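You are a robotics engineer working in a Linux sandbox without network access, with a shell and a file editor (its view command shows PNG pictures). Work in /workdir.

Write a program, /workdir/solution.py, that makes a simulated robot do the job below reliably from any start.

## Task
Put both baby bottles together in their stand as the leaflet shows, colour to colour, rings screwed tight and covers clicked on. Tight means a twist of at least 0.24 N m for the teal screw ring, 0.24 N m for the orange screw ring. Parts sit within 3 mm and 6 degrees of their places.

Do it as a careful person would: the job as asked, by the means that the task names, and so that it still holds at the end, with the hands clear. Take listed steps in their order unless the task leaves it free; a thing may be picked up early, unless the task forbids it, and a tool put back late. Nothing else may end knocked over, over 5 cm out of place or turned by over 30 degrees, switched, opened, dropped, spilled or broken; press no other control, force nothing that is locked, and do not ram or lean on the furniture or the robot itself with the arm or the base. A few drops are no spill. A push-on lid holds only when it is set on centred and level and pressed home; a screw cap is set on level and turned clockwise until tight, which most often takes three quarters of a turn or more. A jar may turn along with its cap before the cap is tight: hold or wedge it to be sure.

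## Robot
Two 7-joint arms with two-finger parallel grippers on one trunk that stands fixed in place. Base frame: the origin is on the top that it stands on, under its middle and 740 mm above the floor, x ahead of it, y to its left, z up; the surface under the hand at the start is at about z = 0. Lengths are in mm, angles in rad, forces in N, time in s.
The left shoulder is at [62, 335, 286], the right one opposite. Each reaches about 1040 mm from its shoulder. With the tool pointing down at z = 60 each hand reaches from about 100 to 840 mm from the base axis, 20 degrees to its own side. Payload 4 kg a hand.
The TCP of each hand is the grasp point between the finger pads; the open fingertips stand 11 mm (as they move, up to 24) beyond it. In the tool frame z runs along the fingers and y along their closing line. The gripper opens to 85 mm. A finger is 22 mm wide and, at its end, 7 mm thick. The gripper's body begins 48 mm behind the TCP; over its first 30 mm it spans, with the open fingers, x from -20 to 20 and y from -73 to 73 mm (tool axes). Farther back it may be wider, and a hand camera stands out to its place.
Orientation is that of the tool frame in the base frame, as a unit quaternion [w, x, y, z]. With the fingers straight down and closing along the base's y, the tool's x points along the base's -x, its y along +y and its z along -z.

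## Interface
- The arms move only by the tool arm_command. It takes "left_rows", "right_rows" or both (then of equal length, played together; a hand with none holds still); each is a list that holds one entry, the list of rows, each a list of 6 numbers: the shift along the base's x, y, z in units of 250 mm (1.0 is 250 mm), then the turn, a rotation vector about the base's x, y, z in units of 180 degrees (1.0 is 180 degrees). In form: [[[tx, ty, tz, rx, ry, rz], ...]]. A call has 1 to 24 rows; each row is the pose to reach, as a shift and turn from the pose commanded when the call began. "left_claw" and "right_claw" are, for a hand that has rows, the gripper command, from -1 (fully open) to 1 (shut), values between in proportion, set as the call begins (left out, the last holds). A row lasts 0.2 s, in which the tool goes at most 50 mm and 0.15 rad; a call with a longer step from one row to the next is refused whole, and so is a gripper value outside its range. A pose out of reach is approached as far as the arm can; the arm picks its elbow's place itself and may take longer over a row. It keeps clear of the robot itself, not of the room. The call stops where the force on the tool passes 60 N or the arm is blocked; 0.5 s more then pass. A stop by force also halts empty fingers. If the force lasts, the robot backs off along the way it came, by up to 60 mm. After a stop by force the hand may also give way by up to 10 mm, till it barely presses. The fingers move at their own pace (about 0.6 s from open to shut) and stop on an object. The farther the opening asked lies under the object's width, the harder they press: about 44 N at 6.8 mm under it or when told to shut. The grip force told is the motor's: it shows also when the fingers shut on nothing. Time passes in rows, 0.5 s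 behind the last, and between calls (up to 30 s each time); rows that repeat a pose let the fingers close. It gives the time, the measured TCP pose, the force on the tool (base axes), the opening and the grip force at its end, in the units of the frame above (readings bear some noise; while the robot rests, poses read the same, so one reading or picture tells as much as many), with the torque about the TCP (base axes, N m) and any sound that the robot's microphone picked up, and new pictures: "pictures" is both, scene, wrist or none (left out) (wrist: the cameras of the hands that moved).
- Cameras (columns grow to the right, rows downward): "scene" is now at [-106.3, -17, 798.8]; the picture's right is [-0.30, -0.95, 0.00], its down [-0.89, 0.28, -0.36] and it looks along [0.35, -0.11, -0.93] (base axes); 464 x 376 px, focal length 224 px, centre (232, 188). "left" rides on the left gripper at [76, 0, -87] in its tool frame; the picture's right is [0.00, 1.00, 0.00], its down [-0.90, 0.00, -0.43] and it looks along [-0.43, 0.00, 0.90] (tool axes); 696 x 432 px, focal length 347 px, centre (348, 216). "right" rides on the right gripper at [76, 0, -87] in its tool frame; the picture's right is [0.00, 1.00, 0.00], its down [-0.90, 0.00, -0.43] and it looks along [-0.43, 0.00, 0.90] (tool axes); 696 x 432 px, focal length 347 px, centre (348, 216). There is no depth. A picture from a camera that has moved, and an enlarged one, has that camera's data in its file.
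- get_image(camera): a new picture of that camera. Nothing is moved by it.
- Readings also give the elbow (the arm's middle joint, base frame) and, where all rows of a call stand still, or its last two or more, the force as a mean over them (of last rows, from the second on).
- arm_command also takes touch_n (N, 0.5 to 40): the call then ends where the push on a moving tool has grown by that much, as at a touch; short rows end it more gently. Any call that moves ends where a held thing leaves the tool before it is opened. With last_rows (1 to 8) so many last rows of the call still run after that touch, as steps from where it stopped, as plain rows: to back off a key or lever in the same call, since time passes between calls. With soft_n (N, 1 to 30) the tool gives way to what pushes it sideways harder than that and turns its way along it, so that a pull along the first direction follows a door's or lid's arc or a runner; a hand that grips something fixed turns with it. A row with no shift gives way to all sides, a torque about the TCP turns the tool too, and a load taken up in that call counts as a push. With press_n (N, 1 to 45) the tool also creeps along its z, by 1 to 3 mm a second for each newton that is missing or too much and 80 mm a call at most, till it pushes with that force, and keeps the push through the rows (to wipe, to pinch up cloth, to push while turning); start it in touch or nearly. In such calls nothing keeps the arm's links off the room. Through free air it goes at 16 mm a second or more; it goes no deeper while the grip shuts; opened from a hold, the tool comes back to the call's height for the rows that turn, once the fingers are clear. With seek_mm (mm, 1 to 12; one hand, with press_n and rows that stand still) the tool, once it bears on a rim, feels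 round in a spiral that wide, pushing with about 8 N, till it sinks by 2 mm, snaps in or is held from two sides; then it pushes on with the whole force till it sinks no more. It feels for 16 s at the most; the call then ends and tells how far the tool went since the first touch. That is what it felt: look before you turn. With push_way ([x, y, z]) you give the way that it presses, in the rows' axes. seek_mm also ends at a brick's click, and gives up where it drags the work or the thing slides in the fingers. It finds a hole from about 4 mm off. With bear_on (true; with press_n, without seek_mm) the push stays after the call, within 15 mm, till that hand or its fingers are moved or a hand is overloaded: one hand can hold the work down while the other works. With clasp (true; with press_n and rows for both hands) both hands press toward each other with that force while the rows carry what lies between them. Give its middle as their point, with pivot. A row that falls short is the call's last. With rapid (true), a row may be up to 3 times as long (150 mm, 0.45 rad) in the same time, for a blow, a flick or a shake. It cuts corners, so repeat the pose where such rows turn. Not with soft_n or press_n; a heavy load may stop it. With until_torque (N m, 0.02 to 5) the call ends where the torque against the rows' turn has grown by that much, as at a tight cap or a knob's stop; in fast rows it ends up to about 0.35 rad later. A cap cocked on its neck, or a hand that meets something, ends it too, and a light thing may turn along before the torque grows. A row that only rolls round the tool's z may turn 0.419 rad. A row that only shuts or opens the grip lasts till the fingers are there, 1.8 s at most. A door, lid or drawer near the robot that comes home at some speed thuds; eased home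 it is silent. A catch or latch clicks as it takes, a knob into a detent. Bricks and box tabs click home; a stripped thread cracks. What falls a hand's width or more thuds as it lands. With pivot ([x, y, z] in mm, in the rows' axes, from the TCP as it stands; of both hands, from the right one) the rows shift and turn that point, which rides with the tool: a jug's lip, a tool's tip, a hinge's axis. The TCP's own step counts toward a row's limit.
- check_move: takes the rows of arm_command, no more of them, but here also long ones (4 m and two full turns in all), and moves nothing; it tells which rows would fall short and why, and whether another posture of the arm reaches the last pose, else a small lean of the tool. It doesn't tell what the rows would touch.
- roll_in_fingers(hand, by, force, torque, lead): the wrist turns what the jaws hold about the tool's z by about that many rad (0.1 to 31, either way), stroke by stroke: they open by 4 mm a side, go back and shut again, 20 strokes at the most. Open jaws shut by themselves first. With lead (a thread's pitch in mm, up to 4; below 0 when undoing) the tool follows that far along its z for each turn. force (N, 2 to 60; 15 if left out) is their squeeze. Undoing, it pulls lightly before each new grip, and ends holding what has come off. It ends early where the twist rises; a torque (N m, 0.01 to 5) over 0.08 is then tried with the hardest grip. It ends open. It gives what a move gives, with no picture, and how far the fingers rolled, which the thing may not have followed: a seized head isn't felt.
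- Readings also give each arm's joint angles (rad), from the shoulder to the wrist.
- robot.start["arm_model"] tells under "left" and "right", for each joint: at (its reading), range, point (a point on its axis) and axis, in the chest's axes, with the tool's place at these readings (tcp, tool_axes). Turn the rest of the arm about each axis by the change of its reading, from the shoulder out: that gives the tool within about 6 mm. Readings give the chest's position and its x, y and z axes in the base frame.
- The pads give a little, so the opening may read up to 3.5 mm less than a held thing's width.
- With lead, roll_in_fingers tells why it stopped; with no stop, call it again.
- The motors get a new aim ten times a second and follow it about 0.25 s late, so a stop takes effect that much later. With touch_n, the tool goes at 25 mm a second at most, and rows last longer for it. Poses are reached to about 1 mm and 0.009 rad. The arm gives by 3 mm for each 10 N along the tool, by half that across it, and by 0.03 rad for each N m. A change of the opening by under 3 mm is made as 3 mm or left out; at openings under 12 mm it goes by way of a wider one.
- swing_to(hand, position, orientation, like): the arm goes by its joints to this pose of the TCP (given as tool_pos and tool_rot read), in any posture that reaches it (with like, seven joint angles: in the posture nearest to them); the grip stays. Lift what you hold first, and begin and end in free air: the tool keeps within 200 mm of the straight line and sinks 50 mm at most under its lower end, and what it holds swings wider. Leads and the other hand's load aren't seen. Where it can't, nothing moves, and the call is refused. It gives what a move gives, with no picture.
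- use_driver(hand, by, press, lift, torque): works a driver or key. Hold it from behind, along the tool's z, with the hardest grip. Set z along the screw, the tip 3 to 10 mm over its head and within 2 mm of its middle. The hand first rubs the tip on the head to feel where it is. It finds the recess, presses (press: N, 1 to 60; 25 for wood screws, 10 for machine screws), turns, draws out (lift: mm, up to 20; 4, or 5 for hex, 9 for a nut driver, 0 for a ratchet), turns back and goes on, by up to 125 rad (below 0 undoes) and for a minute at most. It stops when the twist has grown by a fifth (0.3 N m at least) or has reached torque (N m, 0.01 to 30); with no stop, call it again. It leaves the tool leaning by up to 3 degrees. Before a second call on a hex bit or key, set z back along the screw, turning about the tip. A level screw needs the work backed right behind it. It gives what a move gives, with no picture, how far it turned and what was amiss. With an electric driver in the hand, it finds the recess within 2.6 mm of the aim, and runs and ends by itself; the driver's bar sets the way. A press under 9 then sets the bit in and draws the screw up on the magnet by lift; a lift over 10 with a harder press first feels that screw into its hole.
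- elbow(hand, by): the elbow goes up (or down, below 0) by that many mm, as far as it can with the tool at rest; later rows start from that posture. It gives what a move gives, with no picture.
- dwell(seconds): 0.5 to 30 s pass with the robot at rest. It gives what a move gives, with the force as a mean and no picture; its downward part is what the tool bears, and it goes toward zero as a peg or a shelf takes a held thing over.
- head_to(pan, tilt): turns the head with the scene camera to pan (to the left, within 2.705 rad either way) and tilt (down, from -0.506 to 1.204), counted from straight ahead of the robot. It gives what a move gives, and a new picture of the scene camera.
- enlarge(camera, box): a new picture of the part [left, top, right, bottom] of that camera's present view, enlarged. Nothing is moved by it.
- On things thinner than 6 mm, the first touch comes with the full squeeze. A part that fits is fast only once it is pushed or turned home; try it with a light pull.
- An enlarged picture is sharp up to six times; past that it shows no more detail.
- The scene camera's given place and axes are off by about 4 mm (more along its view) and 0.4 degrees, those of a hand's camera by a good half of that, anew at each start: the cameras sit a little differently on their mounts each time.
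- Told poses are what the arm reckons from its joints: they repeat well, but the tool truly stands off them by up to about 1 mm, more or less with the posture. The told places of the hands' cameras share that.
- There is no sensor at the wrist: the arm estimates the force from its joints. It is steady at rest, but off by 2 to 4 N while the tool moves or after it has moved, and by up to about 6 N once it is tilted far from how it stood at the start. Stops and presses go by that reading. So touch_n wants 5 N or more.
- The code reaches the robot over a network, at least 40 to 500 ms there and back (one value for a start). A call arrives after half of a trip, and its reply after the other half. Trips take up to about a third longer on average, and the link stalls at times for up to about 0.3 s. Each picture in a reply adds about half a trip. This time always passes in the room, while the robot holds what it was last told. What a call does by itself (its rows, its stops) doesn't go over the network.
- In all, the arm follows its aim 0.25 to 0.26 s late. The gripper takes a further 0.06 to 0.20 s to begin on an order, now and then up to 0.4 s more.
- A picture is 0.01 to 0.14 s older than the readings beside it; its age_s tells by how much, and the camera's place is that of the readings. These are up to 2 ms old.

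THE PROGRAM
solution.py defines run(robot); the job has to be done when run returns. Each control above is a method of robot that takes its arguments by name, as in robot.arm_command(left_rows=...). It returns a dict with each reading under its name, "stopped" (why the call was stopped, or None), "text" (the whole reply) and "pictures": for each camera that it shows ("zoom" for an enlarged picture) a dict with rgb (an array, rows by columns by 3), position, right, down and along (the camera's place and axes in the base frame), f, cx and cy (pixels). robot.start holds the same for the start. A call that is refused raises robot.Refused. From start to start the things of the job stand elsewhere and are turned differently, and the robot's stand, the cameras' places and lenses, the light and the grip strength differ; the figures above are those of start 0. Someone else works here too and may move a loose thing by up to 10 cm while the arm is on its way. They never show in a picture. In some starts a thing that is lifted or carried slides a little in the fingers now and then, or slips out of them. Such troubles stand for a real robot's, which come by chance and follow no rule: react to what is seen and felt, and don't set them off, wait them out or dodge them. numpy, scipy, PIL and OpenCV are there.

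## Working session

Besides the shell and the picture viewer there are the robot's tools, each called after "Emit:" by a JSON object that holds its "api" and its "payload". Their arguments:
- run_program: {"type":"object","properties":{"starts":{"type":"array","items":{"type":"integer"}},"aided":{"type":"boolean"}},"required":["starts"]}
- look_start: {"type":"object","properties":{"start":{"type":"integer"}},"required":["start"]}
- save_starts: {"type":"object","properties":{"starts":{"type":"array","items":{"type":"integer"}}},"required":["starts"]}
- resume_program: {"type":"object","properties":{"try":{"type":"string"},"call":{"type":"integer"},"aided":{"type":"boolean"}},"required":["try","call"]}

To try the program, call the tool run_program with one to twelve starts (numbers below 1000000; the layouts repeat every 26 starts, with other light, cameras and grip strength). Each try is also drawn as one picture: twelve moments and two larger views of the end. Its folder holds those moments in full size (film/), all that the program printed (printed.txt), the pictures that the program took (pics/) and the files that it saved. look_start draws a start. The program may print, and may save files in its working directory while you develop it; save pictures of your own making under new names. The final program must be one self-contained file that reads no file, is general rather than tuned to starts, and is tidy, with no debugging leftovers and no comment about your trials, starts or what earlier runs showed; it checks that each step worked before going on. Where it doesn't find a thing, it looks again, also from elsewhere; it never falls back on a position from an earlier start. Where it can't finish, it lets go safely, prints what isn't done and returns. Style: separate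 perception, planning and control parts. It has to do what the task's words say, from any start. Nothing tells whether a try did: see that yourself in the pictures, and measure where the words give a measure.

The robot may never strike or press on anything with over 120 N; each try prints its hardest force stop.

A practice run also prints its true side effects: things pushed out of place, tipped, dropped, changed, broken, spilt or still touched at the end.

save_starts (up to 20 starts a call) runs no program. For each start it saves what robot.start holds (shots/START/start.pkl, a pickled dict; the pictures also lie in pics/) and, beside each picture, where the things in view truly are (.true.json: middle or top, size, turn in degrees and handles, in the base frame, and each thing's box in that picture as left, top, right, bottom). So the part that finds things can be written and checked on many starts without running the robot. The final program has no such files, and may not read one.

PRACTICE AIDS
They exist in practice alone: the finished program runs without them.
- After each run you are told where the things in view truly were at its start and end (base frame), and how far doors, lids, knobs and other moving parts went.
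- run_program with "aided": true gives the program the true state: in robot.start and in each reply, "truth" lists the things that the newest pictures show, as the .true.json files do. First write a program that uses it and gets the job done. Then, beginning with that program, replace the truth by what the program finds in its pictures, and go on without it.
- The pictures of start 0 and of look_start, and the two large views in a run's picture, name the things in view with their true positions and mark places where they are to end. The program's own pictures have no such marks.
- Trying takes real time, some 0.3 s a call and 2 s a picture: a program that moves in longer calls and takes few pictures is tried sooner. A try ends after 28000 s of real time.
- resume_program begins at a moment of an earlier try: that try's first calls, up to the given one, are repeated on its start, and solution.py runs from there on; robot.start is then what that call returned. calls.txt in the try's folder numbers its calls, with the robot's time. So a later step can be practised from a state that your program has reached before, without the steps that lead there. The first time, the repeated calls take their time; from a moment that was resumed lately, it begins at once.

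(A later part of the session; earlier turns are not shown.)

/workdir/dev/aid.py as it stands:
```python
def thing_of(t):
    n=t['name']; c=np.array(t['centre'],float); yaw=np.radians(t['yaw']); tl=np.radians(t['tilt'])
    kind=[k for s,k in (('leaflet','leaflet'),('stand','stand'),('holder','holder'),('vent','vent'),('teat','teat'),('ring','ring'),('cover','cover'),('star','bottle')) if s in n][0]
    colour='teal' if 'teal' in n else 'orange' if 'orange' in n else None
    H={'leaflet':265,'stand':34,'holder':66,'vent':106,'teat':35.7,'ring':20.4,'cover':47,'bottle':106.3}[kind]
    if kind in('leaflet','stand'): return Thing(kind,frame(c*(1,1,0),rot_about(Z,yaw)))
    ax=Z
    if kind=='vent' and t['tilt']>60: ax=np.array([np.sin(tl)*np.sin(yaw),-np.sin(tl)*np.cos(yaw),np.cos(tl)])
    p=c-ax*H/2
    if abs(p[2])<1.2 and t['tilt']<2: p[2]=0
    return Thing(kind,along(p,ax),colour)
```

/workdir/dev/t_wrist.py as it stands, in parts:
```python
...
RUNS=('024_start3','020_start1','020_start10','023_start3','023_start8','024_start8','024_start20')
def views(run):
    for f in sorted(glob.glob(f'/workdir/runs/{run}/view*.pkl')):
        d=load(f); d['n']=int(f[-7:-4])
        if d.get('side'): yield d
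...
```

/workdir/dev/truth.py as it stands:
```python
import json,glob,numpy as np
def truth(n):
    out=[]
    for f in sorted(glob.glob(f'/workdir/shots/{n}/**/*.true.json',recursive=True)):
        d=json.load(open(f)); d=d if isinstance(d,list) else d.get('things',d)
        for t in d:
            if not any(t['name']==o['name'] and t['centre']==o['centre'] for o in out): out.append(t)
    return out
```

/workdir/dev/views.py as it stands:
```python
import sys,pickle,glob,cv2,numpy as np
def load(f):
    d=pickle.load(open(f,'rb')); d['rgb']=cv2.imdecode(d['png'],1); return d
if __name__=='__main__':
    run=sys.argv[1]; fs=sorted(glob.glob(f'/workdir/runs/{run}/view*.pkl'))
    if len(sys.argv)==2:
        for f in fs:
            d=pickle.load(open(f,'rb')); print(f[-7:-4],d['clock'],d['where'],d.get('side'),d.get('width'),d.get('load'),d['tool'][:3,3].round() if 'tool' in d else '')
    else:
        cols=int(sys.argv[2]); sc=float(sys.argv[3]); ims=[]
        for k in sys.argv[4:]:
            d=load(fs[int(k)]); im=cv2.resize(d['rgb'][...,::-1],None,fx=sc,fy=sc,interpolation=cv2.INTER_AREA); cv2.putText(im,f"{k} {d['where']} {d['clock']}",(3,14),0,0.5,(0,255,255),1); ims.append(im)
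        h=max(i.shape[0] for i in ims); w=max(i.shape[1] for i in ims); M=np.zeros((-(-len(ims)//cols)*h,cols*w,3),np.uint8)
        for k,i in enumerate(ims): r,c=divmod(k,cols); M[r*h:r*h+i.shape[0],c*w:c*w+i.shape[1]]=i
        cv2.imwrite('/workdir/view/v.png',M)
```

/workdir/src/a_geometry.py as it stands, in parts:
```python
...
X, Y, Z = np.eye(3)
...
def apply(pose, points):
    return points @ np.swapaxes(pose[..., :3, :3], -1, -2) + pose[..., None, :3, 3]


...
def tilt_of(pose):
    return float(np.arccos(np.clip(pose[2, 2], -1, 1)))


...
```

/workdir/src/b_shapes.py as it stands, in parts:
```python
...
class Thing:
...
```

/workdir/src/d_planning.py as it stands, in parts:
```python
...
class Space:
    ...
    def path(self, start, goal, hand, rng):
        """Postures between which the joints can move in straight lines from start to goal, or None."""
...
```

View /workdir/view/v.png

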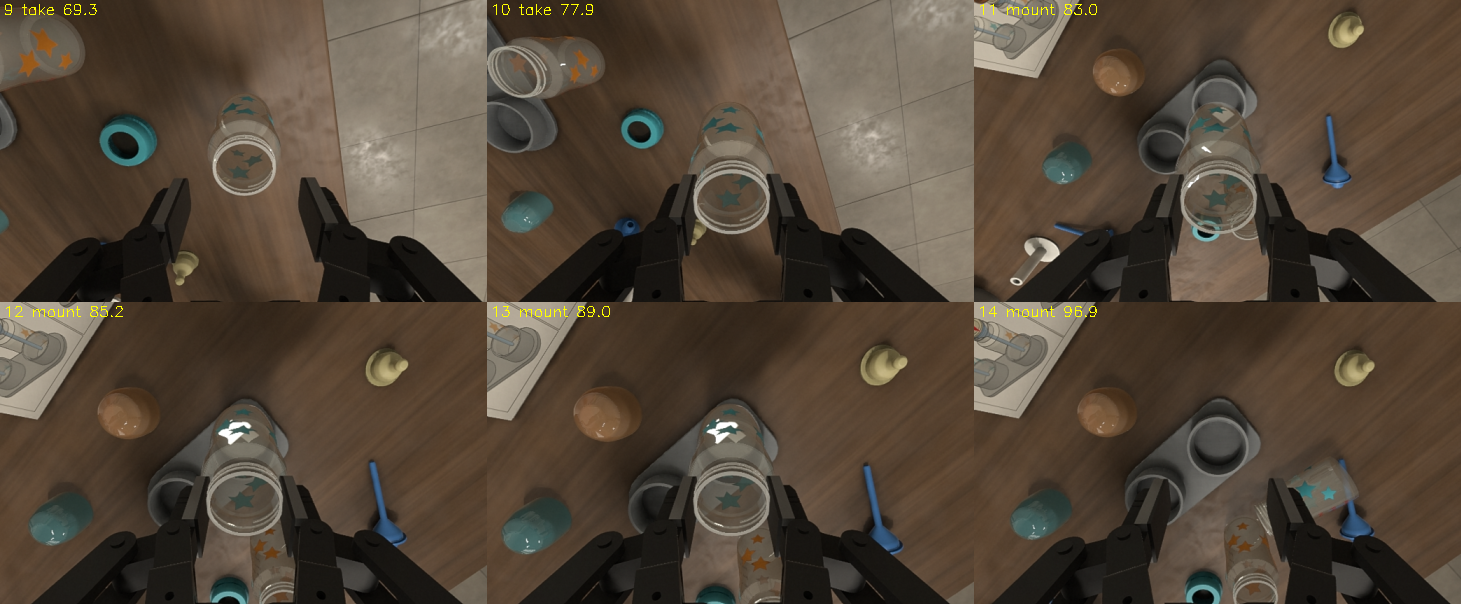

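```bash
cd /workdir; cat dev/t_show.py; cat dev/t_hand.py; cat dev/offline.py | head -60; python - <<'E'
import sys; sys.path.insert(0,'dev')
from views import load
import numpy as np
np.set_printoptions(precision=2,suppress=True)
for k in (9,10,11,12,13,14):
    d=load('runs/026_start3/view%03d.pkl'%k)
    print(k,d['tool'][:3,3], d['tool'][:3,2], None if d['hold'] is None else (d['tool']@d['hold'])[:3,2:].T.ravel())
    for t in d['truth']:
        if 'bottle' in t['name'] or 'stand' in t['name']: print('   ',{a:b for a,b in t.items() if a not in('box','handles')})
E
```

```text
from t_wrist import *
def crop(im,v,t,size=130,out=390):
    c=v.project(t.middle()[None])[0]; M=np.array([[out/(2*size),0,-(c[0]-size)*out/(2*size)],[0,out/(2*size),-(c[1]-size)*out/(2*size)]])
    return M
def tile(d,v,ts,label='',size=110,out=390,gain=1.5,shapes=None):
    M=crop(None,v,ts[0],size,out); im=cv2.warpAffine(np.clip(d['rgb'][...,::-1]*float(gain),0,255).astype(np.uint8),M,(out,out),flags=cv2.INTER_CUBIC)
    for t,col in zip(ts,[(0,255,0),(0,0,255),(255,255,0)]):
        for p in (v.project(Outline(v,t).points)+0.5)@M[:,:2].T+M[:,2]-0.5: cv2.circle(im,(int(round(p[0]*4)),int(round(p[1]*4))),3,col,-1,shift=2)
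    cv2.putText(im,label,(3,14),0,0.5,(0,255,255),1); return im
def sheet(ims,cols=4):
    while len(ims)%cols: ims.append(np.zeros_like(ims[0]))
    cv2.imwrite('/workdir/view/v.png',np.vstack([np.hstack(ims[i:i+cols]) for i in range(0,len(ims),cols)]))
if __name__=='__main__':
    ims=[]
    for a in sys.argv[1:]:
        run,n,name=a.split(':'); d=load(f'/workdir/runs/{run}/view{int(n):03d}.pkl'); v=View(d); v.held=fingers(d); T=[thing_of(t) for t in d['truth']]
        t=min((t for t in T if name.replace('_',' ') in str(t)),key=lambda t:v.range(t.middle()))
        m=locate(v,t,v.free(),[t.pose],14,ON_TABLE); ims.append(tile(d,v,[replace(t,pose=m.pose)],f'{a} {m.score:.2f}'))
    sheet(ims)
from t_show import *
CT=pickle.load(open('/workdir/dev/camtruth.pkl','rb'))
H={'vent':106,'teat':35.7,'ring':20.4,'cover':47,'bottle':106.3}
def hv(run,d):
    v=View(d,(),d['tool'][:3,:3]@CT.get((run,d['side']),ORIGIN)); v.held=fingers(d); return v
if __name__=='__main__':
  rng=np.random.default_rng(0); ims=[]
  for run in RUNS[:4]:
    for d in views(run):
        if not d['load'] or d['load'][0] not in sys.argv[1:] or (run,d['side']) not in CT: continue
        kind,col=d['load']; v=hv(run,d); tool=d['tool']; t=Thing(kind,tool@d['hold'],col)
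        mid=apply(t.pose,H[kind]/2*Z[None])[0]; c=min((np.array(r['centre']) for r in d['truth'] if thing_of(r).kind==kind),key=lambda c:np.linalg.norm(c-mid))
        t.pose=moved(t.pose,c-mid); p=moved(t.pose,tool[:3,:3]@(rng.uniform(-6,6,3)*(1,0,1)))
        sq=min(1,(d['width']+0.5)/FITTINGS[kind].width) if kind in('cover','teat') else 1
        p=tool@np.diag([1,sq,1,1])@np.linalg.inv(tool)@p
        m=locate(v,replace(t,pose=p),v.free(),[p],10,(5,2,5,.002,.2 if kind in('vent','bottle') else .002,.002),tool)
        e=(apply(m.pose,H[kind]/2*Z[None])[0]-c)@tool[:3,:3]
        print(run,d['n'],t,'%.2f %.2f'%(m.score,m.shown),e,'pitch %.3f'%((tool[:3,:3].T@np.cross(t.pose[:3,2],m.pose[:3,2]))[1]))
        ims.append(tile(d,v,[replace(t,pose=m.pose)],f'{run} {d["n"]} {m.score:.2f}',size=120,out=310))
  sheet(ims[::max(1,len(ims)//15)][:15],5)
import sys,glob,pickle,time,json,numpy as np
sys.path.insert(0,'/workdir/dev')
from truth import truth
for f in sorted(glob.glob('/workdir/src/[abcd]_*.py')): exec(compile(open(f).read(),f,'exec'))
exec(open('/workdir/dev/aid.py').read())
def setup(n):
    st=pickle.load(open(f'/workdir/shots/{n}/start.pkl','rb'))
    arms={s:ArmModel(st['arm_model'][s],st['chest position']) for s in('left','right')}
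    w=World(); w.things=[thing_of(t) for t in truth(n)]
    if len(w.all('holder'))==1:
        h=w.all('holder')[0].pose[:3,3]; x={240:960,140:860,960:240,860:140}.get(int(h[0]))
        if x: w.things.append(Thing('holder',frame([x,h[1],0])))
    lf=w.all('leaflet')[0]; nrm=lf.pose[:3,1]
    w.edges=[(nrm,lf.pose[:3,3]@nrm+135,True)]
    Q={s:np.array(st[s+'_joint angles']) for s in arms}
    return st,arms,w,Q,Planner(arms,w,lambda s:Q[s])
LOG=[]
SEEN=[]
def DEBUG(*a): print(*a)
9 [ 481.6 -317.   148.8] [-0.  0. -1.] None
    {'name': 'bottle stand', 'centre': [610.0, -57.0, 17.0], 'size': [180.0, 84.0, 34.0], 'yaw': 176.0, 'tilt': 0, 'foot_top_z': [0.0, 34.0]}
    {'name': 'teal star bottle', 'centre': [482.0, -317.0, 53.0], 'size': [54.0, 54.0, 106.0], 'yaw': 173.0, 'tilt': 0, 'foot_top_z': [0.0, 106.0]}
    {'name': 'bottle teat', 'centre': [305.0, -182.0, 18.0], 'size': [38.0, 38.0, 36.0], 'yaw': 45.0, 'tilt': 0, 'foot_top_z': [0.0, 36.0]}
    {'name': 'orange star bottle', 'centre': [594.0, -171.0, 53.0], 'size': [54.0, 54.0, 106.0], 'yaw': -109.0, 'tilt': 0, 'foot_top_z': [0.0, 106.0]}
    {'name': 'bottle teat', 'centre': [821.0, -108.0, 18.0], 'size': [38.0, 38.0, 36.0], 'yaw': -100.0, 'tilt': 0, 'foot_top_z': [0.0, 36.0]}
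    {'name': 'teal bottle cover', 'centre': [444.0, 32.0, 24.0], 'size': [54.0, 54.0, 47.0], 'yaw': 173.0, 'tilt': 0, 'foot_top_z': [0.0, 47.0]}
    {'name': 'orange bottle cover', 'centre': [599.0, 51.0, 24.0], 'size': [54.0, 54.0, 47.0], 'yaw': 17.0, 'tilt': 0, 'foot_top_z': [0.0, 47.0]}
10 [ 481.2 -317.   223.9] [-0.   -0.01 -1.  ] [   0.      0.01    1.    481.03 -317.89  109.97]
    {'name': 'bottle stand', 'centre': [610.0, -57.0, 17.0], 'size': [180.0, 84.0, 34.0], 'yaw': 176.0, 'tilt': 0, 'foot_top_z': [0.0, 34.0]}
    {'name': 'teal star bottle', 'centre': [481.0, -317.0, 163.0], 'size': [54.0, 54.0, 106.0], 'yaw': 173.0, 'tilt': 0, 'foot_top_z': [110.0, 216.0]}
    {'name': 'bottle teat', 'centre': [305.0, -182.0, 18.0], 'size': [38.0, 38.0, 36.0], 'yaw': 45.0, 'tilt': 0, 'foot_top_z': [0.0, 36.0]}
    {'name': 'orange star bottle', 'centre': [594.0, -171.0, 53.0], 'size': [54.0, 54.0, 106.0], 'yaw': -109.0, 'tilt': 0, 'foot_top_z': [0.0, 106.0]}
    {'name': 'bottle teat', 'centre': [821.0, -108.0, 18.0], 'size': [38.0, 38.0, 36.0], 'yaw': -100.0, 'tilt': 0, 'foot_top_z': [0.0, 36.0]}
    {'name': 'teal bottle cover', 'centre': [444.0, 32.0, 24.0], 'size': [54.0, 54.0, 47.0], 'yaw': 173.0, 'tilt': 0, 'foot_top_z': [0.0, 47.0]}
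    {'name': 'orange bottle cover', 'centre': [599.0, 51.0, 24.0], 'size': [54.0, 54.0, 47.0], 'yaw': 17.0, 'tilt': 0, 'foot_top_z': [0.0, 47.0]}
11 [657.5 -59.1 230.2] [-0. -0. -1.] [  0.     0.     1.   657.19 -59.64 116.27]
    {'name': 'bottle stand', 'centre': [610.0, -57.0, 17.0], 'size': [180.0, 84.0, 34.0], 'yaw': 176.0, 'tilt': 0, 'foot_top_z': [0.0, 34.0]}
    {'name': 'teal star bottle', 'centre': [657.0, -59.0, 169.0], 'size': [54.0, 54.0, 106.0], 'yaw': -120.0, 'tilt': 1, 'foot_top_z': [116.0, 223.0]}
    {'name': 'bottle teat', 'centre': [305.0, -182.0, 18.0], 'size': [38.0, 38.0, 36.0], 'yaw': 45.0, 'tilt': 0, 'foot_top_z': [0.0, 36.0]}
    {'name': 'orange star bottle', 'centre': [594.0, -171.0, 53.0], 'size': [54.0, 54.0, 106.0], 'yaw': -109.0, 'tilt': 0, 'foot_top_z': [0.0, 106.0]}
    {'name': 'bottle teat', 'centre': [821.0, -108.0, 18.0], 'size': [38.0, 38.0, 36.0], 'yaw': -100.0, 'tilt': 0, 'foot_top_z': [0.0, 36.0]}
    {'name': 'teal bottle cover', 'centre': [444.0, 32.0, 24.0], 'size': [54.0, 54.0, 47.0], 'yaw': 173.0, 'tilt': 0, 'foot_top_z': [0.0, 47.0]}
    {'name': 'orange bottle cover', 'centre': [599.0, 51.0, 24.0], 'size': [54.0, 54.0, 47.0], 'yaw': 17.0, 'tilt': 0, 'foot_top_z': [0.0, 47.0]}
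    {'name': 'bottle leaflet', 'centre': [721.0, 231.0, 133.0], 'size': [420.0, 193.0, 265.0], 'yaw': 3.0, 'tilt': 0, 'foot_top_z': [0.0, 265.0]}
12 [659.8 -58.9 170.8] [ 0.13  0.13 -0.98] [ -0.    -0.     1.   658.14 -60.88  48.01]
    {'name': 'bottle stand', 'centre': [610.0, -57.0, 17.0], 'size': [180.0, 84.0, 34.0], 'yaw': 176.0, 'tilt': 0, 'foot_top_z': [0.0, 34.0]}
    {'name': 'teal star bottle', 'centre': [667.0, -51.0, 111.0], 'size': [54.0, 54.0, 106.0], 'yaw': -120.0, 'tilt': 10, 'foot_top_z': [53.0, 168.0]}
    {'name': 'bottle teat', 'centre': [305.0, -182.0, 18.0], 'size': [38.0, 38.0, 36.0], 'yaw': 45.0, 'tilt': 0, 'foot_top_z': [0.0, 36.0]}
    {'name': 'orange star bottle', 'centre': [594.0, -171.0, 53.0], 'size': [54.0, 54.0, 106.0], 'yaw': -109.0, 'tilt': 0, 'foot_top_z': [0.0, 106.0]}
    {'name': 'bottle teat', 'centre': [821.0, -108.0, 18.0], 'size': [38.0, 38.0, 36.0], 'yaw': -100.0, 'tilt': 0, 'foot_top_z': [0.0, 36.0]}
    {'name': 'teal bottle cover', 'centre': [444.0, 32.0, 24.0], 'size': [54.0, 54.0, 47.0], 'yaw': 173.0, 'tilt': 0, 'foot_top_z': [0.0, 47.0]}
    {'name': 'orange bottle cover', 'centre': [599.0, 51.0, 24.0], 'size': [54.0, 54.0, 47.0], 'yaw': 17.0, 'tilt': 0, 'foot_top_z': [0.0, 47.0]}
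    {'name': 'bottle leaflet', 'centre': [721.0, 231.0, 133.0], 'size': [420.0, 193.0, 265.0], 'yaw': 3.0, 'tilt': 0, 'foot_top_z': [0.0, 265.0]}
13 [659.6 -59.6 154.4] [ 0.13  0.13 -0.98] [  0.    -0.     1.   657.46 -61.71  31.57]
    {'name': 'bottle stand', 'centre': [610.0, -57.0, 17.0], 'size': [180.0, 84.0, 34.0], 'yaw': 176.0, 'tilt': 0, 'foot_top_z': [0.0, 34.0]}
    {'name': 'teal star bottle', 'centre': [667.0, -51.0, 94.0], 'size': [54.0, 54.0, 106.0], 'yaw': -120.0, 'tilt': 10, 'foot_top_z': [37.0, 152.0]}
    {'name': 'bottle teat', 'centre': [305.0, -182.0, 18.0], 'size': [38.0, 38.0, 36.0], 'yaw': 45.0, 'tilt': 0, 'foot_top_z': [0.0, 36.0]}
    {'name': 'orange star bottle', 'centre': [594.0, -171.0, 53.0], 'size': [54.0, 54.0, 106.0], 'yaw': -109.0, 'tilt': 0, 'foot_top_z': [0.0, 106.0]}
    {'name': 'bottle teat', 'centre': [821.0, -108.0, 18.0], 'size': [38.0, 38.0, 36.0], 'yaw': -100.0, 'tilt': 0, 'foot_top_z': [0.0, 36.0]}
    {'name': 'teal bottle cover', 'centre': [444.0, 32.0, 24.0], 'size': [54.0, 54.0, 47.0], 'yaw': 173.0, 'tilt': 0, 'foot_top_z': [0.0, 47.0]}
    {'name': 'orange bottle cover', 'centre': [599.0, 51.0, 24.0], 'size': [54.0, 54.0, 47.0], 'yaw': 17.0, 'tilt': 0, 'foot_top_z': [0.0, 47.0]}
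    {'name': 'bottle leaflet', 'centre': [721.0, 231.0, 133.0], 'size': [420.0, 193.0, 265.0], 'yaw': 3.0, 'tilt': 0, 'foot_top_z': [0.0, 265.0]}
14 [660.1 -58.9 181.4] [ 0.13  0.13 -0.98] [ -0.    -0.     1.   658.03 -61.11  58.53]
    {'name': 'bottle stand', 'centre': [610.0, -57.0, 17.0], 'size': [180.0, 84.0, 34.0], 'yaw': 176.0, 'tilt': 0, 'foot_top_z': [0.0, 34.0]}
    {'name': 'teal star bottle', 'centre': [682.0, -174.0, 27.0], 'size': [54.0, 54.0, 106.0], 'yaw': 77.0, 'tilt': 90, 'foot_top_z': [-11.0, 64.0]}
    {'name': 'bottle teat', 'centre': [305.0, -182.0, 18.0], 'size': [38.0, 38.0, 36.0], 'yaw': 45.0, 'tilt': 0, 'foot_top_z': [0.0, 36.0]}
    {'name': 'orange star bottle', 'centre': [594.0, -172.0, 53.0], 'size': [54.0, 54.0, 106.0], 'yaw': -109.0, 'tilt': 0, 'foot_top_z': [0.0, 106.0]}
    {'name': 'bottle teat', 'centre': [821.0, -108.0, 18.0], 'size': [38.0, 38.0, 36.0], 'yaw': -100.0, 'tilt': 0, 'foot_top_z': [0.0, 36.0]}
    {'name': 'teal bottle cover', 'centre': [444.0, 32.0, 24.0], 'size': [54.0, 54.0, 47.0], 'yaw': 173.0, 'tilt': 0, 'foot_top_z': [0.0, 47.0]}
    {'name': 'orange bottle cover', 'centre': [599.0, 51.0, 24.0], 'size': [54.0, 54.0, 47.0], 'yaw': 17.0, 'tilt': 0, 'foot_top_z': [0.0, 47.0]}
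    {'name': 'bottle leaflet', 'centre': [721.0, 231.0, 133.0], 'size': [420.0, 193.0, 265.0], 'yaw': 3.0, 'tilt': 0, 'foot_top_z': [0.0, 265.0]}
```

```bash
cd /workdir; ls runs; cat dev/t_wrist.py dev/aid.py
```

```text
002_start1
004_start0
005_start0
006_start0
007_start0
008_start10
009_start10
010_start10
011_start10
012_start10
013_start10
014_start10
015_start10
016_start10
017_start10
018_start10
019_start10
020_start1
020_start10
021_start1
022_start10
023_start3
023_start8
024_start20
024_start3
024_start8
025_start52
025_start53
025_start54
025_start55
025_start56
025_start57
025_start58
025_start59
025_start60
025_start61
025_start62
025_start63
026_start3
import sys; sys.path.insert(0,'/workdir/dev')
from offline import *
from views import load
np.set_printoptions(precision=2,suppress=True,linewidth=200)
RUNS=('024_start3','020_start1','020_start10','023_start3','023_start8','024_start8','024_start20')
def views(run):
    for f in sorted(glob.glob(f'/workdir/runs/{run}/view*.pkl')):
        d=load(f); d['n']=int(f[-7:-4])
        if d.get('side'): yield d
def fingers(d): return [apply(d['tool'],p) for p in finger_pieces(d['width'])]
def draw(im,v,t,col,shape=None):
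    o=Outline(v,t,shape)
    for p in v.project(o.points): cv2.circle(im,(int(round(p[0]*4)),int(round(p[1]*4))),3,col,-1,shift=2)
if __name__=='__main__':
  rng=np.random.default_rng(0); R={}
  for run in RUNS:
    for d in views(run):
        if d['where']!='take' or d['load']: continue
        v=View(d); v.held=fingers(d); T=[thing_of(t) for t in d['truth']]
        for t in T:
            if t.kind=='leaflet' or t.pose[2,3]>6 or v.range(t.middle())>450 or not v.frames(t): continue
            free=v.free([u for u in T if u is not t and u.kind!='leaflet'],t.middle())
            p=moved(t.pose,np.r_[rng.normal(0,4,2),0])
            m=locate(v,replace(t,pose=p),free,[p],14,ON_TABLE)
            e=(replace(t,pose=m.pose).middle()-t.middle())
            if m.shown>0.4: R.setdefault(str(t),[]).append((m.score,m.shown,v.range(t.middle()),np.linalg.norm(e),run,d['n']))
  for k,r in R.items():
    a=np.array([x[:4] for x in r]); print(k,len(r),'score pct',np.percentile(a[:,0],[0,10,50,90]),'err',np.percentile(a[:,3],[50,90,100]))
    print('     ',[(x[4],x[5],round(x[0],2),round(x[1],2),round(x[2]),round(x[3],1)) for x in sorted(r)[:3]])
def thing_of(t):
    n=t['name']; c=np.array(t['centre'],float); yaw=np.radians(t['yaw']); tl=np.radians(t['tilt'])
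    kind=[k for s,k in (('leaflet','leaflet'),('stand','stand'),('holder','holder'),('vent','vent'),('teat','teat'),('ring','ring'),('cover','cover'),('star','bottle')) if s in n][0]
    colour='teal' if 'teal' in n else 'orange' if 'orange' in n else None
    H={'leaflet':265,'stand':34,'holder':66,'vent':106,'teat':35.7,'ring':20.4,'cover':47,'bottle':106.3}[kind]
    if kind in('leaflet','stand'): return Thing(kind,frame(c*(1,1,0),rot_about(Z,yaw)))
    ax=Z
    if kind=='vent' and t['tilt']>60: ax=np.array([np.sin(tl)*np.sin(yaw),-np.sin(tl)*np.cos(yaw),np.cos(tl)])
    p=c-ax*H/2
    if abs(p[2])<1.2 and t['tilt']<2: p[2]=0
    return Thing(kind,along(p,ax),colour)
```

```bash
cd /workdir; OMP_NUM_THREADS=1 python - <<'E'
import sys; sys.path.insert(0,'dev')
from t_wrist import *
H={'vent':106,'teat':35.7,'ring':20.4,'cover':47,'bottle':106.3}
for run in RUNS+('021_start1','022_start10'):
    for d in views(run):
        if not d['load']: continue
        kind,col=d['load']; tool=d['tool']; t=Thing(kind,tool@d['hold'],col)
        mid=apply(t.pose,H[kind]/2*Z[None])[0]; 
        c=[r for r in d['truth'] if thing_of(r).kind==kind]
        if not c: continue
        r=min(c,key=lambda r:np.linalg.norm(np.array(r['centre'])-mid))
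        print(run,d['n'],d['where'],kind,'w%.1f'%d['width'],'inhand',((np.array(r['centre'])-tool[:3,3])@tool[:3,:3]).round(1),'tilt',r['tilt'],'believed',np.degrees(tilt_of(t.pose)).round(),'tooltilt',np.degrees(np.pi-tilt_of(tool)).round())
E
```

```text
024_start3 15 take bottle w38.6 inhand [ 0.2 -0.  60.5] tilt 0 believed 0.0 tooltilt 0.0
024_start3 16 mount bottle w38.6 inhand [-0.3  0.3 59.9] tilt 0 believed 0.0 tooltilt 0.0
024_start3 17 mount bottle w38.6 inhand [-0.5  0.2 60. ] tilt 0 believed 0.0 tooltilt 0.0
024_start3 18 mount bottle w38.6 inhand [-0.2 -0.4 60.6] tilt 0 believed 0.0 tooltilt 0.0
024_start3 22 take bottle w38.6 inhand [-0.1 -0.4 60.9] tilt 0 believed 0.0 tooltilt 0.0
024_start3 23 mount bottle w38.6 inhand [-0.2  1.  60.3] tilt 0 believed 0.0 tooltilt 0.0
024_start3 24 mount bottle w38.6 inhand [ 0.2 -0.1 60.9] tilt 1 believed 0.0 tooltilt 0.0
024_start3 25 mount bottle w38.6 inhand [-0.2  0.6 60.6] tilt 0 believed 0.0 tooltilt 0.0
024_start3 29 take vent w36.3 inhand [28.4 -0.4 44.4] tilt 80 believed 80.0 tooltilt 40.0
024_start3 30 mount vent w36.3 inhand [28.   0.1 44.9] tilt 0 believed 0.0 tooltilt 40.0
024_start3 31 mount vent w36.3 inhand [28.4  0.3 44.2] tilt 0 believed 0.0 tooltilt 40.0
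024_start3 32 mount vent w36.3 inhand [28.6 -0.3 44.4] tilt 0 believed 0.0 tooltilt 40.0
024_start3 36 take vent w36.3 inhand [27.8 -0.3 43.1] tilt 80 believed 80.0 tooltilt 40.0
024_start3 37 mount vent w36.3 inhand [28.1  0.3 43.8] tilt 0 believed 0.0 tooltilt 40.0
024_start3 38 mount vent w36.3 inhand [27.8 -0.1 43.8] tilt 0 believed 0.0 tooltilt 40.0
024_start3 39 mount vent w36.3 inhand [28.8 -0.4 43.9] tilt 0 believed 0.0 tooltilt 40.0
024_start3 43 take teat w23.8 inhand [-2.1  0.6 10.7] tilt 0 believed 0.0 tooltilt 17.0
024_start3 44 mount teat w23.8 inhand [-2.2 -0.3 11.1] tilt 0 believed 1.0 tooltilt 17.0
024_start3 45 mount teat w23.8 inhand [-2.5 -0.  11.4] tilt 1 believed 1.0 tooltilt 18.0
024_start3 46 mount teat w23.8 inhand [-2.1 -0.3 11. ] tilt 0 believed 0.0 tooltilt 17.0
024_start3 50 take teat w23.0 inhand [ 0.6 -0.1  8.1] tilt 0 believed 0.0 tooltilt 0.0
024_start3 51 mount teat w23.0 inhand [ 0.5 -0.5  8.9] tilt 1 believed 0.0 tooltilt 0.0
024_start3 52 mount teat w23.0 inhand [ 0.7 -0.4  8. ] tilt 0 believed 0.0 tooltilt 0.0
024_start3 53 mount teat w23.0 inhand [ 1.  -0.2  8.5] tilt 1 believed 0.0 tooltilt 0.0
024_start3 57 take ring w52.3 inhand [-2.9 -0.2 14.5] tilt 0 believed 0.0 tooltilt 17.0
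024_start3 58 mount ring w52.3 inhand [-2.2 -0.6 13.9] tilt 0 believed 0.0 tooltilt 17.0
024_start3 59 mount ring w52.3 inhand [-2.7 -0.9 13.9] tilt 1 believed 0.0 tooltilt 17.0
024_start3 60 mount ring w52.3 inhand [-2.9 -0.7 14.3] tilt 1 believed 0.0 tooltilt 17.0
024_start3 68 take ring w52.6 inhand [-4.  -0.1 13.2] tilt 0 believed 0.0 tooltilt 54.0
024_start3 69 mount ring w52.6 inhand [-4.7 -0.  13.3] tilt 0 believed 0.0 tooltilt 55.0
024_start3 70 mount ring w52.6 inhand [-4.6 -0.4 13.2] tilt 0 believed 0.0 tooltilt 55.0
024_start3 71 mount ring w52.6 inhand [-3.9 -0.  13.3] tilt 0 believed 0.0 tooltilt 55.0
024_start3 80 take cover w50.7 inhand [ 0.4 -1.1  1.2] tilt 1 believed 0.0 tooltilt 17.0
024_start3 81 mount cover w50.7 inhand [ 0.6 -0.4  1.2] tilt 1 believed 0.0 tooltilt 17.0
024_start3 82 mount cover w50.7 inhand [ 0.6 -0.2  0.8] tilt 1 believed 0.0 tooltilt 17.0
024_start3 83 mount cover w53.4 inhand [ 0.7 -0.8  1. ] tilt 1 believed 0.0 tooltilt 17.0
024_start3 88 take cover w51.1 inhand [-0.3 -0.2 -0.9] tilt 0 believed 0.0 tooltilt 0.0
024_start3 89 mount cover w51.1 inhand [ 0.   0.2 -0.9] tilt 0 believed 0.0 tooltilt 0.0
024_start3 90 mount cover w51.1 inhand [-0.  -0.2 -0.7] tilt 0 believed 0.0 tooltilt 0.0
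024_start3 91 mount cover w53.8 inhand [-0.5 -0.2 -1.5] tilt 0 believed 0.0 tooltilt 0.0
020_start1 15 take bottle w39.3 inhand [ 0.3  0.1 61.8] tilt 0 believed 0.0 tooltilt 0.0
020_start1 16 mount bottle w39.3 inhand [ 0.  -0.4 60.4] tilt 0 believed 0.0 tooltilt 0.0
020_start1 17 mount bottle w39.3 inhand [-0.3  0.2 60.6] tilt 0 believed 0.0 tooltilt 0.0
020_start1 18 mount bottle w39.3 inhand [ 0.   0.1 60.5] tilt 0 believed 0.0 tooltilt 0.0
020_start1 22 take bottle w38.7 inhand [-31.1   0.1  53.8] tilt 0 believed 0.0 tooltilt 34.0
020_start1 23 mount bottle w38.7 inhand [-30.9   0.1  53.6] tilt 1 believed 0.0 tooltilt 34.0
020_start1 24 mount bottle w38.7 inhand [-31.4   0.3  53.2] tilt 1 believed 0.0 tooltilt 35.0
020_start1 25 mount bottle w38.7 inhand [-30.6   0.4  54.1] tilt 0 believed 0.0 tooltilt 34.0
020_start1 29 take vent w15.9 inhand [37.5 -0.1 56.8] tilt 80 believed 80.0 tooltilt 40.0
020_start1 30 mount vent w15.9 inhand [36.9  0.3 56.5] tilt 1 believed 0.0 tooltilt 40.0
020_start1 31 mount vent w15.9 inhand [37.8 -0.1 55.7] tilt 1 believed 0.0 tooltilt 40.0
020_start1 32 mount vent w15.9 inhand [37.5 -0.7 55.1] tilt 1 believed 0.0 tooltilt 41.0
020_start1 36 take vent w15.9 inhand [37.8 -0.8 56.3] tilt 80 believed 80.0 tooltilt 40.0
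020_start1 37 mount vent w15.9 inhand [37.4 -0.7 55.4] tilt 0 believed 0.0 tooltilt 41.0
020_start1 38 mount vent w15.9 inhand [37.6 -0.5 55.8] tilt 1 believed 0.0 tooltilt 41.0
020_start1 39 mount vent w15.9 inhand [37.5 -0.6 54.8] tilt 0 believed 0.0 tooltilt 41.0
020_start1 43 take teat w27.3 inhand [-0.1  0.4  9.2] tilt 0 believed 0.0 tooltilt 0.0
020_start1 44 mount teat w27.3 inhand [-1.   0.3  9.2] tilt 1 believed 0.0 tooltilt 0.0
020_start1 45 mount teat w27.3 inhand [-0.4  0.1  8.4] tilt 1 believed 0.0 tooltilt 0.0
020_start1 46 mount teat w27.3 inhand [-0.4  0.3  8.6] tilt 1 believed 0.0 tooltilt 0.0
020_start1 50 take teat w27.3 inhand [-0.1 -0.   9.1] tilt 0 believed 0.0 tooltilt 0.0
020_start1 51 mount teat w27.3 inhand [-0.4  0.1  8. ] tilt 0 believed 0.0 tooltilt 0.0
020_start1 52 mount teat w27.3 inhand [-0.  -0.3  9.5] tilt 0 believed 0.0 tooltilt 0.0
020_start1 53 mount teat w27.3 inhand [-0.5  0.4  9. ] tilt 1 believed 0.0 tooltilt 0.0
020_start1 60 take ring w52.8 inhand [ 0.5  0.1 11.8] tilt 1 believed 0.0 tooltilt 0.0
020_start1 61 mount ring w52.8 inhand [-0.3 -1.  10.6] tilt 1 believed 0.0 tooltilt 0.0
020_start1 62 mount ring w52.8 inhand [-0.1  0.1 12.4] tilt 1 believed 0.0 tooltilt 0.0
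020_start1 63 mount ring w52.8 inhand [ 0.3 -0.1 11. ] tilt 1 believed 1.0 tooltilt 1.0
020_start1 71 take ring w52.8 inhand [-0.1 -0.  12.7] tilt 0 believed 0.0 tooltilt 0.0
020_start1 72 mount ring w52.8 inhand [-0.3 -0.5 11.7] tilt 1 believed 0.0 tooltilt 0.0
020_start1 73 mount ring w52.8 inhand [-0.4  0.  10.8] tilt 0 believed 0.0 tooltilt 0.0
020_start1 74 mount ring w52.8 inhand [ 0.4  0.2 11.2] tilt 1 believed 0.0 tooltilt 0.0
020_start1 80 take ring w52.8 inhand [ 0.3 -0.3 12. ] tilt 0 believed 0.0 tooltilt 0.0
020_start1 81 mount ring w52.5 inhand [-0.1 -0.4 12.1] tilt 0 believed 0.0 tooltilt 0.0
020_start1 82 mount ring w52.5 inhand [ 0.6 -0.1 12.1] tilt 0 believed 0.0 tooltilt 0.0
020_start1 83 mount ring w52.5 inhand [-0.5  0.1 11.7] tilt 0 believed 0.0 tooltilt 0.0
020_start10 15 take bottle w38.9 inhand [-0.  -0.  61.8] tilt 1 believed 0.0 tooltilt 0.0
020_start10 16 mount bottle w38.9 inhand [-0.1 -0.9 61. ] tilt 1 believed 0.0 tooltilt 0.0
020_start10 17 mount bottle w38.9 inhand [ 0.6 -0.2 61.3] tilt 0 believed 0.0 tooltilt 0.0
020_start10 18 mount bottle w38.9 inhand [ 0.6 -0.2 61.3] tilt 1 believed 0.0 tooltilt 0.0
020_start10 22 take bottle w38.3 inhand [-17.    0.5  59.2] tilt 0 believed 0.0 tooltilt 17.0
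020_start10 23 mount bottle w38.3 inhand [-17.5   0.7  59.5] tilt 0 believed 0.0 tooltilt 17.0
020_start10 24 mount bottle w38.3 inhand [-17.    0.5  59.4] tilt 1 believed 0.0 tooltilt 17.0
020_start10 25 mount bottle w38.3 inhand [-17.    0.7  60.1] tilt 0 believed 0.0 tooltilt 17.0
020_start10 29 take vent w15.8 inhand [36.1  0.9 55.3] tilt 80 believed 80.0 tooltilt 40.0
020_start10 30 mount vent w15.8 inhand [34.7  0.3 57.4] tilt 2 believed 0.0 tooltilt 40.0
020_start10 31 mount vent w15.8 inhand [33.9 -0.2 57.9] tilt 1 believed 0.0 tooltilt 37.0
020_start10 32 mount vent w15.8 inhand [34.3  0.4 57.7] tilt 2 believed 0.0 tooltilt 35.0
020_start10 36 take vent w15.8 inhand [42.8 -1.  50.2] tilt 78 believed 80.0 tooltilt 29.0
020_start10 37 mount vent w15.8 inhand [41.9 -0.4 50.2] tilt 1 believed 0.0 tooltilt 50.0
020_start10 38 mount vent w15.8 inhand [42.2 -0.8 50.6] tilt 1 believed 0.0 tooltilt 49.0
020_start10 39 mount vent w15.8 inhand [42.3 -0.4 51.1] tilt 1 believed 0.0 tooltilt 49.0
020_start10 47 take teat w26.7 inhand [ 0.1 -1.1  8.5] tilt 0 believed 0.0 tooltilt 0.0
020_start10 48 mount teat w26.7 inhand [ 0.3 -0.2  9. ] tilt 0 believed 0.0 tooltilt 0.0
020_start10 49 mount teat w26.7 inhand [ 0.9 -0.1  8. ] tilt 0 believed 0.0 tooltilt 0.0
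020_start10 50 mount teat w26.7 inhand [ 0.1 -1.1  8. ] tilt 0 believed 0.0 tooltilt 0.0
020_start10 54 take teat w25.1 inhand [-1.2 -0.7 11.3] tilt 0 believed 0.0 tooltilt 17.0
020_start10 55 mount teat w25.1 inhand [-1.9  0.2 10.4] tilt 0 believed 0.0 tooltilt 17.0
020_start10 56 mount teat w25.1 inhand [-1.5  0.5 10.6] tilt 0 believed 0.0 tooltilt 17.0
020_start10 57 mount teat w25.1 inhand [-1.4  0.2 10.6] tilt 0 believed 0.0 tooltilt 17.0
020_start10 58 attempt teat w28.1 inhand [-1.3 -0.3 10.1] tilt 2 believed 0.0 tooltilt 17.0
020_start10 59 put_down teat w28.1 inhand [-1.9 -0.3 10.6] tilt 2 believed 0.0 tooltilt 17.0
020_start10 67 take teat w26.7 inhand [-0.6  0.3  9.9] tilt 0 believed 0.0 tooltilt 17.0
020_start10 68 mount teat w26.7 inhand [-0.7  0.9  9.7] tilt 0 believed 0.0 tooltilt 17.0
020_start10 69 mount teat w26.7 inhand [-1.7 -0.2 10.2] tilt 0 believed 0.0 tooltilt 17.0
020_start10 70 mount teat w26.7 inhand [-0.7  0.6  9.8] tilt 0 believed 0.0 tooltilt 17.0
020_start10 74 take ring w52.8 inhand [ 0.2 -0.  11.5] tilt 0 believed 0.0 tooltilt 0.0
020_start10 75 mount ring w52.8 inhand [-0.5  1.1 11.8] tilt 0 believed 0.0 tooltilt 0.0
020_start10 76 mount ring w52.8 inhand [-0.5  0.3 12.1] tilt 0 believed 0.0 tooltilt 0.0
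020_start10 77 mount ring w52.8 inhand [-0.5  0.5 12. ] tilt 0 believed 0.0 tooltilt 0.0
020_start10 84 take ring w52.1 inhand [-3.4  0.7 12.4] tilt 0 believed 0.0 tooltilt 17.0
020_start10 85 mount ring w52.1 inhand [-2.9  1.1 12.3] tilt 0 believed 0.0 tooltilt 17.0
020_start10 86 mount ring w52.1 inhand [-2.4  0.6 12. ] tilt 0 believed 0.0 tooltilt 17.0
020_start10 87 mount ring w52.1 inhand [-4.1  0.6 13.7] tilt 4 believed 0.0 tooltilt 17.0
023_start3 15 take bottle w38.6 inhand [ 0.1 -0.4 61.2] tilt 0 believed 0.0 tooltilt 0.0
023_start3 16 mount bottle w38.6 inhand [-0.1 -0.2 62.6] tilt 0 believed 0.0 tooltilt 0.0
023_start3 17 mount bottle w38.6 inhand [-0.5 -0.2 62.5] tilt 0 believed 0.0 tooltilt 0.0
023_start3 18 mount bottle w38.6 inhand [ 0.2  0.2 61.7] tilt 0 believed 0.0 tooltilt 0.0
023_start8 15 take bottle w38.7 inhand [-17.5  -0.1  59.7] tilt 0 believed 0.0 tooltilt 17.0
023_start8 16 mount bottle w38.7 inhand [-17.1  -0.4  60.5] tilt 0 believed 0.0 tooltilt 17.0
023_start8 17 mount bottle w38.7 inhand [-16.7   0.6  60. ] tilt 0 believed 0.0 tooltilt 17.0
023_start8 18 mount bottle w38.7 inhand [-16.8   0.1  59.8] tilt 0 believed 0.0 tooltilt 17.0
023_start8 22 take bottle w38.7 inhand [-16.8  -0.5  58.9] tilt 0 believed 0.0 tooltilt 18.0
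023_start8 23 mount bottle w38.7 inhand [-16.8  -0.3  59.3] tilt 1 believed 0.0 tooltilt 17.0
023_start8 24 mount bottle w38.7 inhand [-16.8  -0.5  59.8] tilt 1 believed 0.0 tooltilt 17.0
023_start8 25 mount bottle w38.7 inhand [-16.3  -0.   59.7] tilt 1 believed 1.0 tooltilt 18.0
023_start8 29 take vent w15.6 inhand [39.4  4.3 57.9] tilt 80 believed 80.0 tooltilt 40.0
023_start8 30 mount vent w15.2 inhand [36.5  1.6 61.1] tilt 6 believed 0.0 tooltilt 41.0
023_start8 31 attempt vent w12.8 inhand [ 94.2   3.1 142.9] tilt 0 believed 0.0 tooltilt 36.0
023_start8 34 attempt vent w1.5 inhand [-103.5   26.5  140.7] tilt 80 believed 80.0 tooltilt 64.0
024_start8 15 attempt bottle w35.2 inhand [-48.7  -0.4 166.4] tilt 0 believed 0.0 tooltilt 17.0
024_start20 15 take bottle w38.7 inhand [ 0.3  0.3 60.9] tilt 1 believed 0.0 tooltilt 0.0
024_start20 16 mount bottle w38.7 inhand [-0.  -0.1 61. ] tilt 1 believed 0.0 tooltilt 0.0
024_start20 17 mount bottle w38.7 inhand [-0.8  0.4 61. ] tilt 1 believed 0.0 tooltilt 0.0
024_start20 18 mount bottle w38.7 inhand [-0.4  0.3 60.7] tilt 1 believed 0.0 tooltilt 0.0
024_start20 24 take bottle w39.2 inhand [ 0.8 -0.9 60.3] tilt 0 believed 0.0 tooltilt 0.0
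024_start20 25 attempt bottle w34.8 inhand [-40.9 -69.3 277.9] tilt 89 believed 13.0 tooltilt 13.0
```

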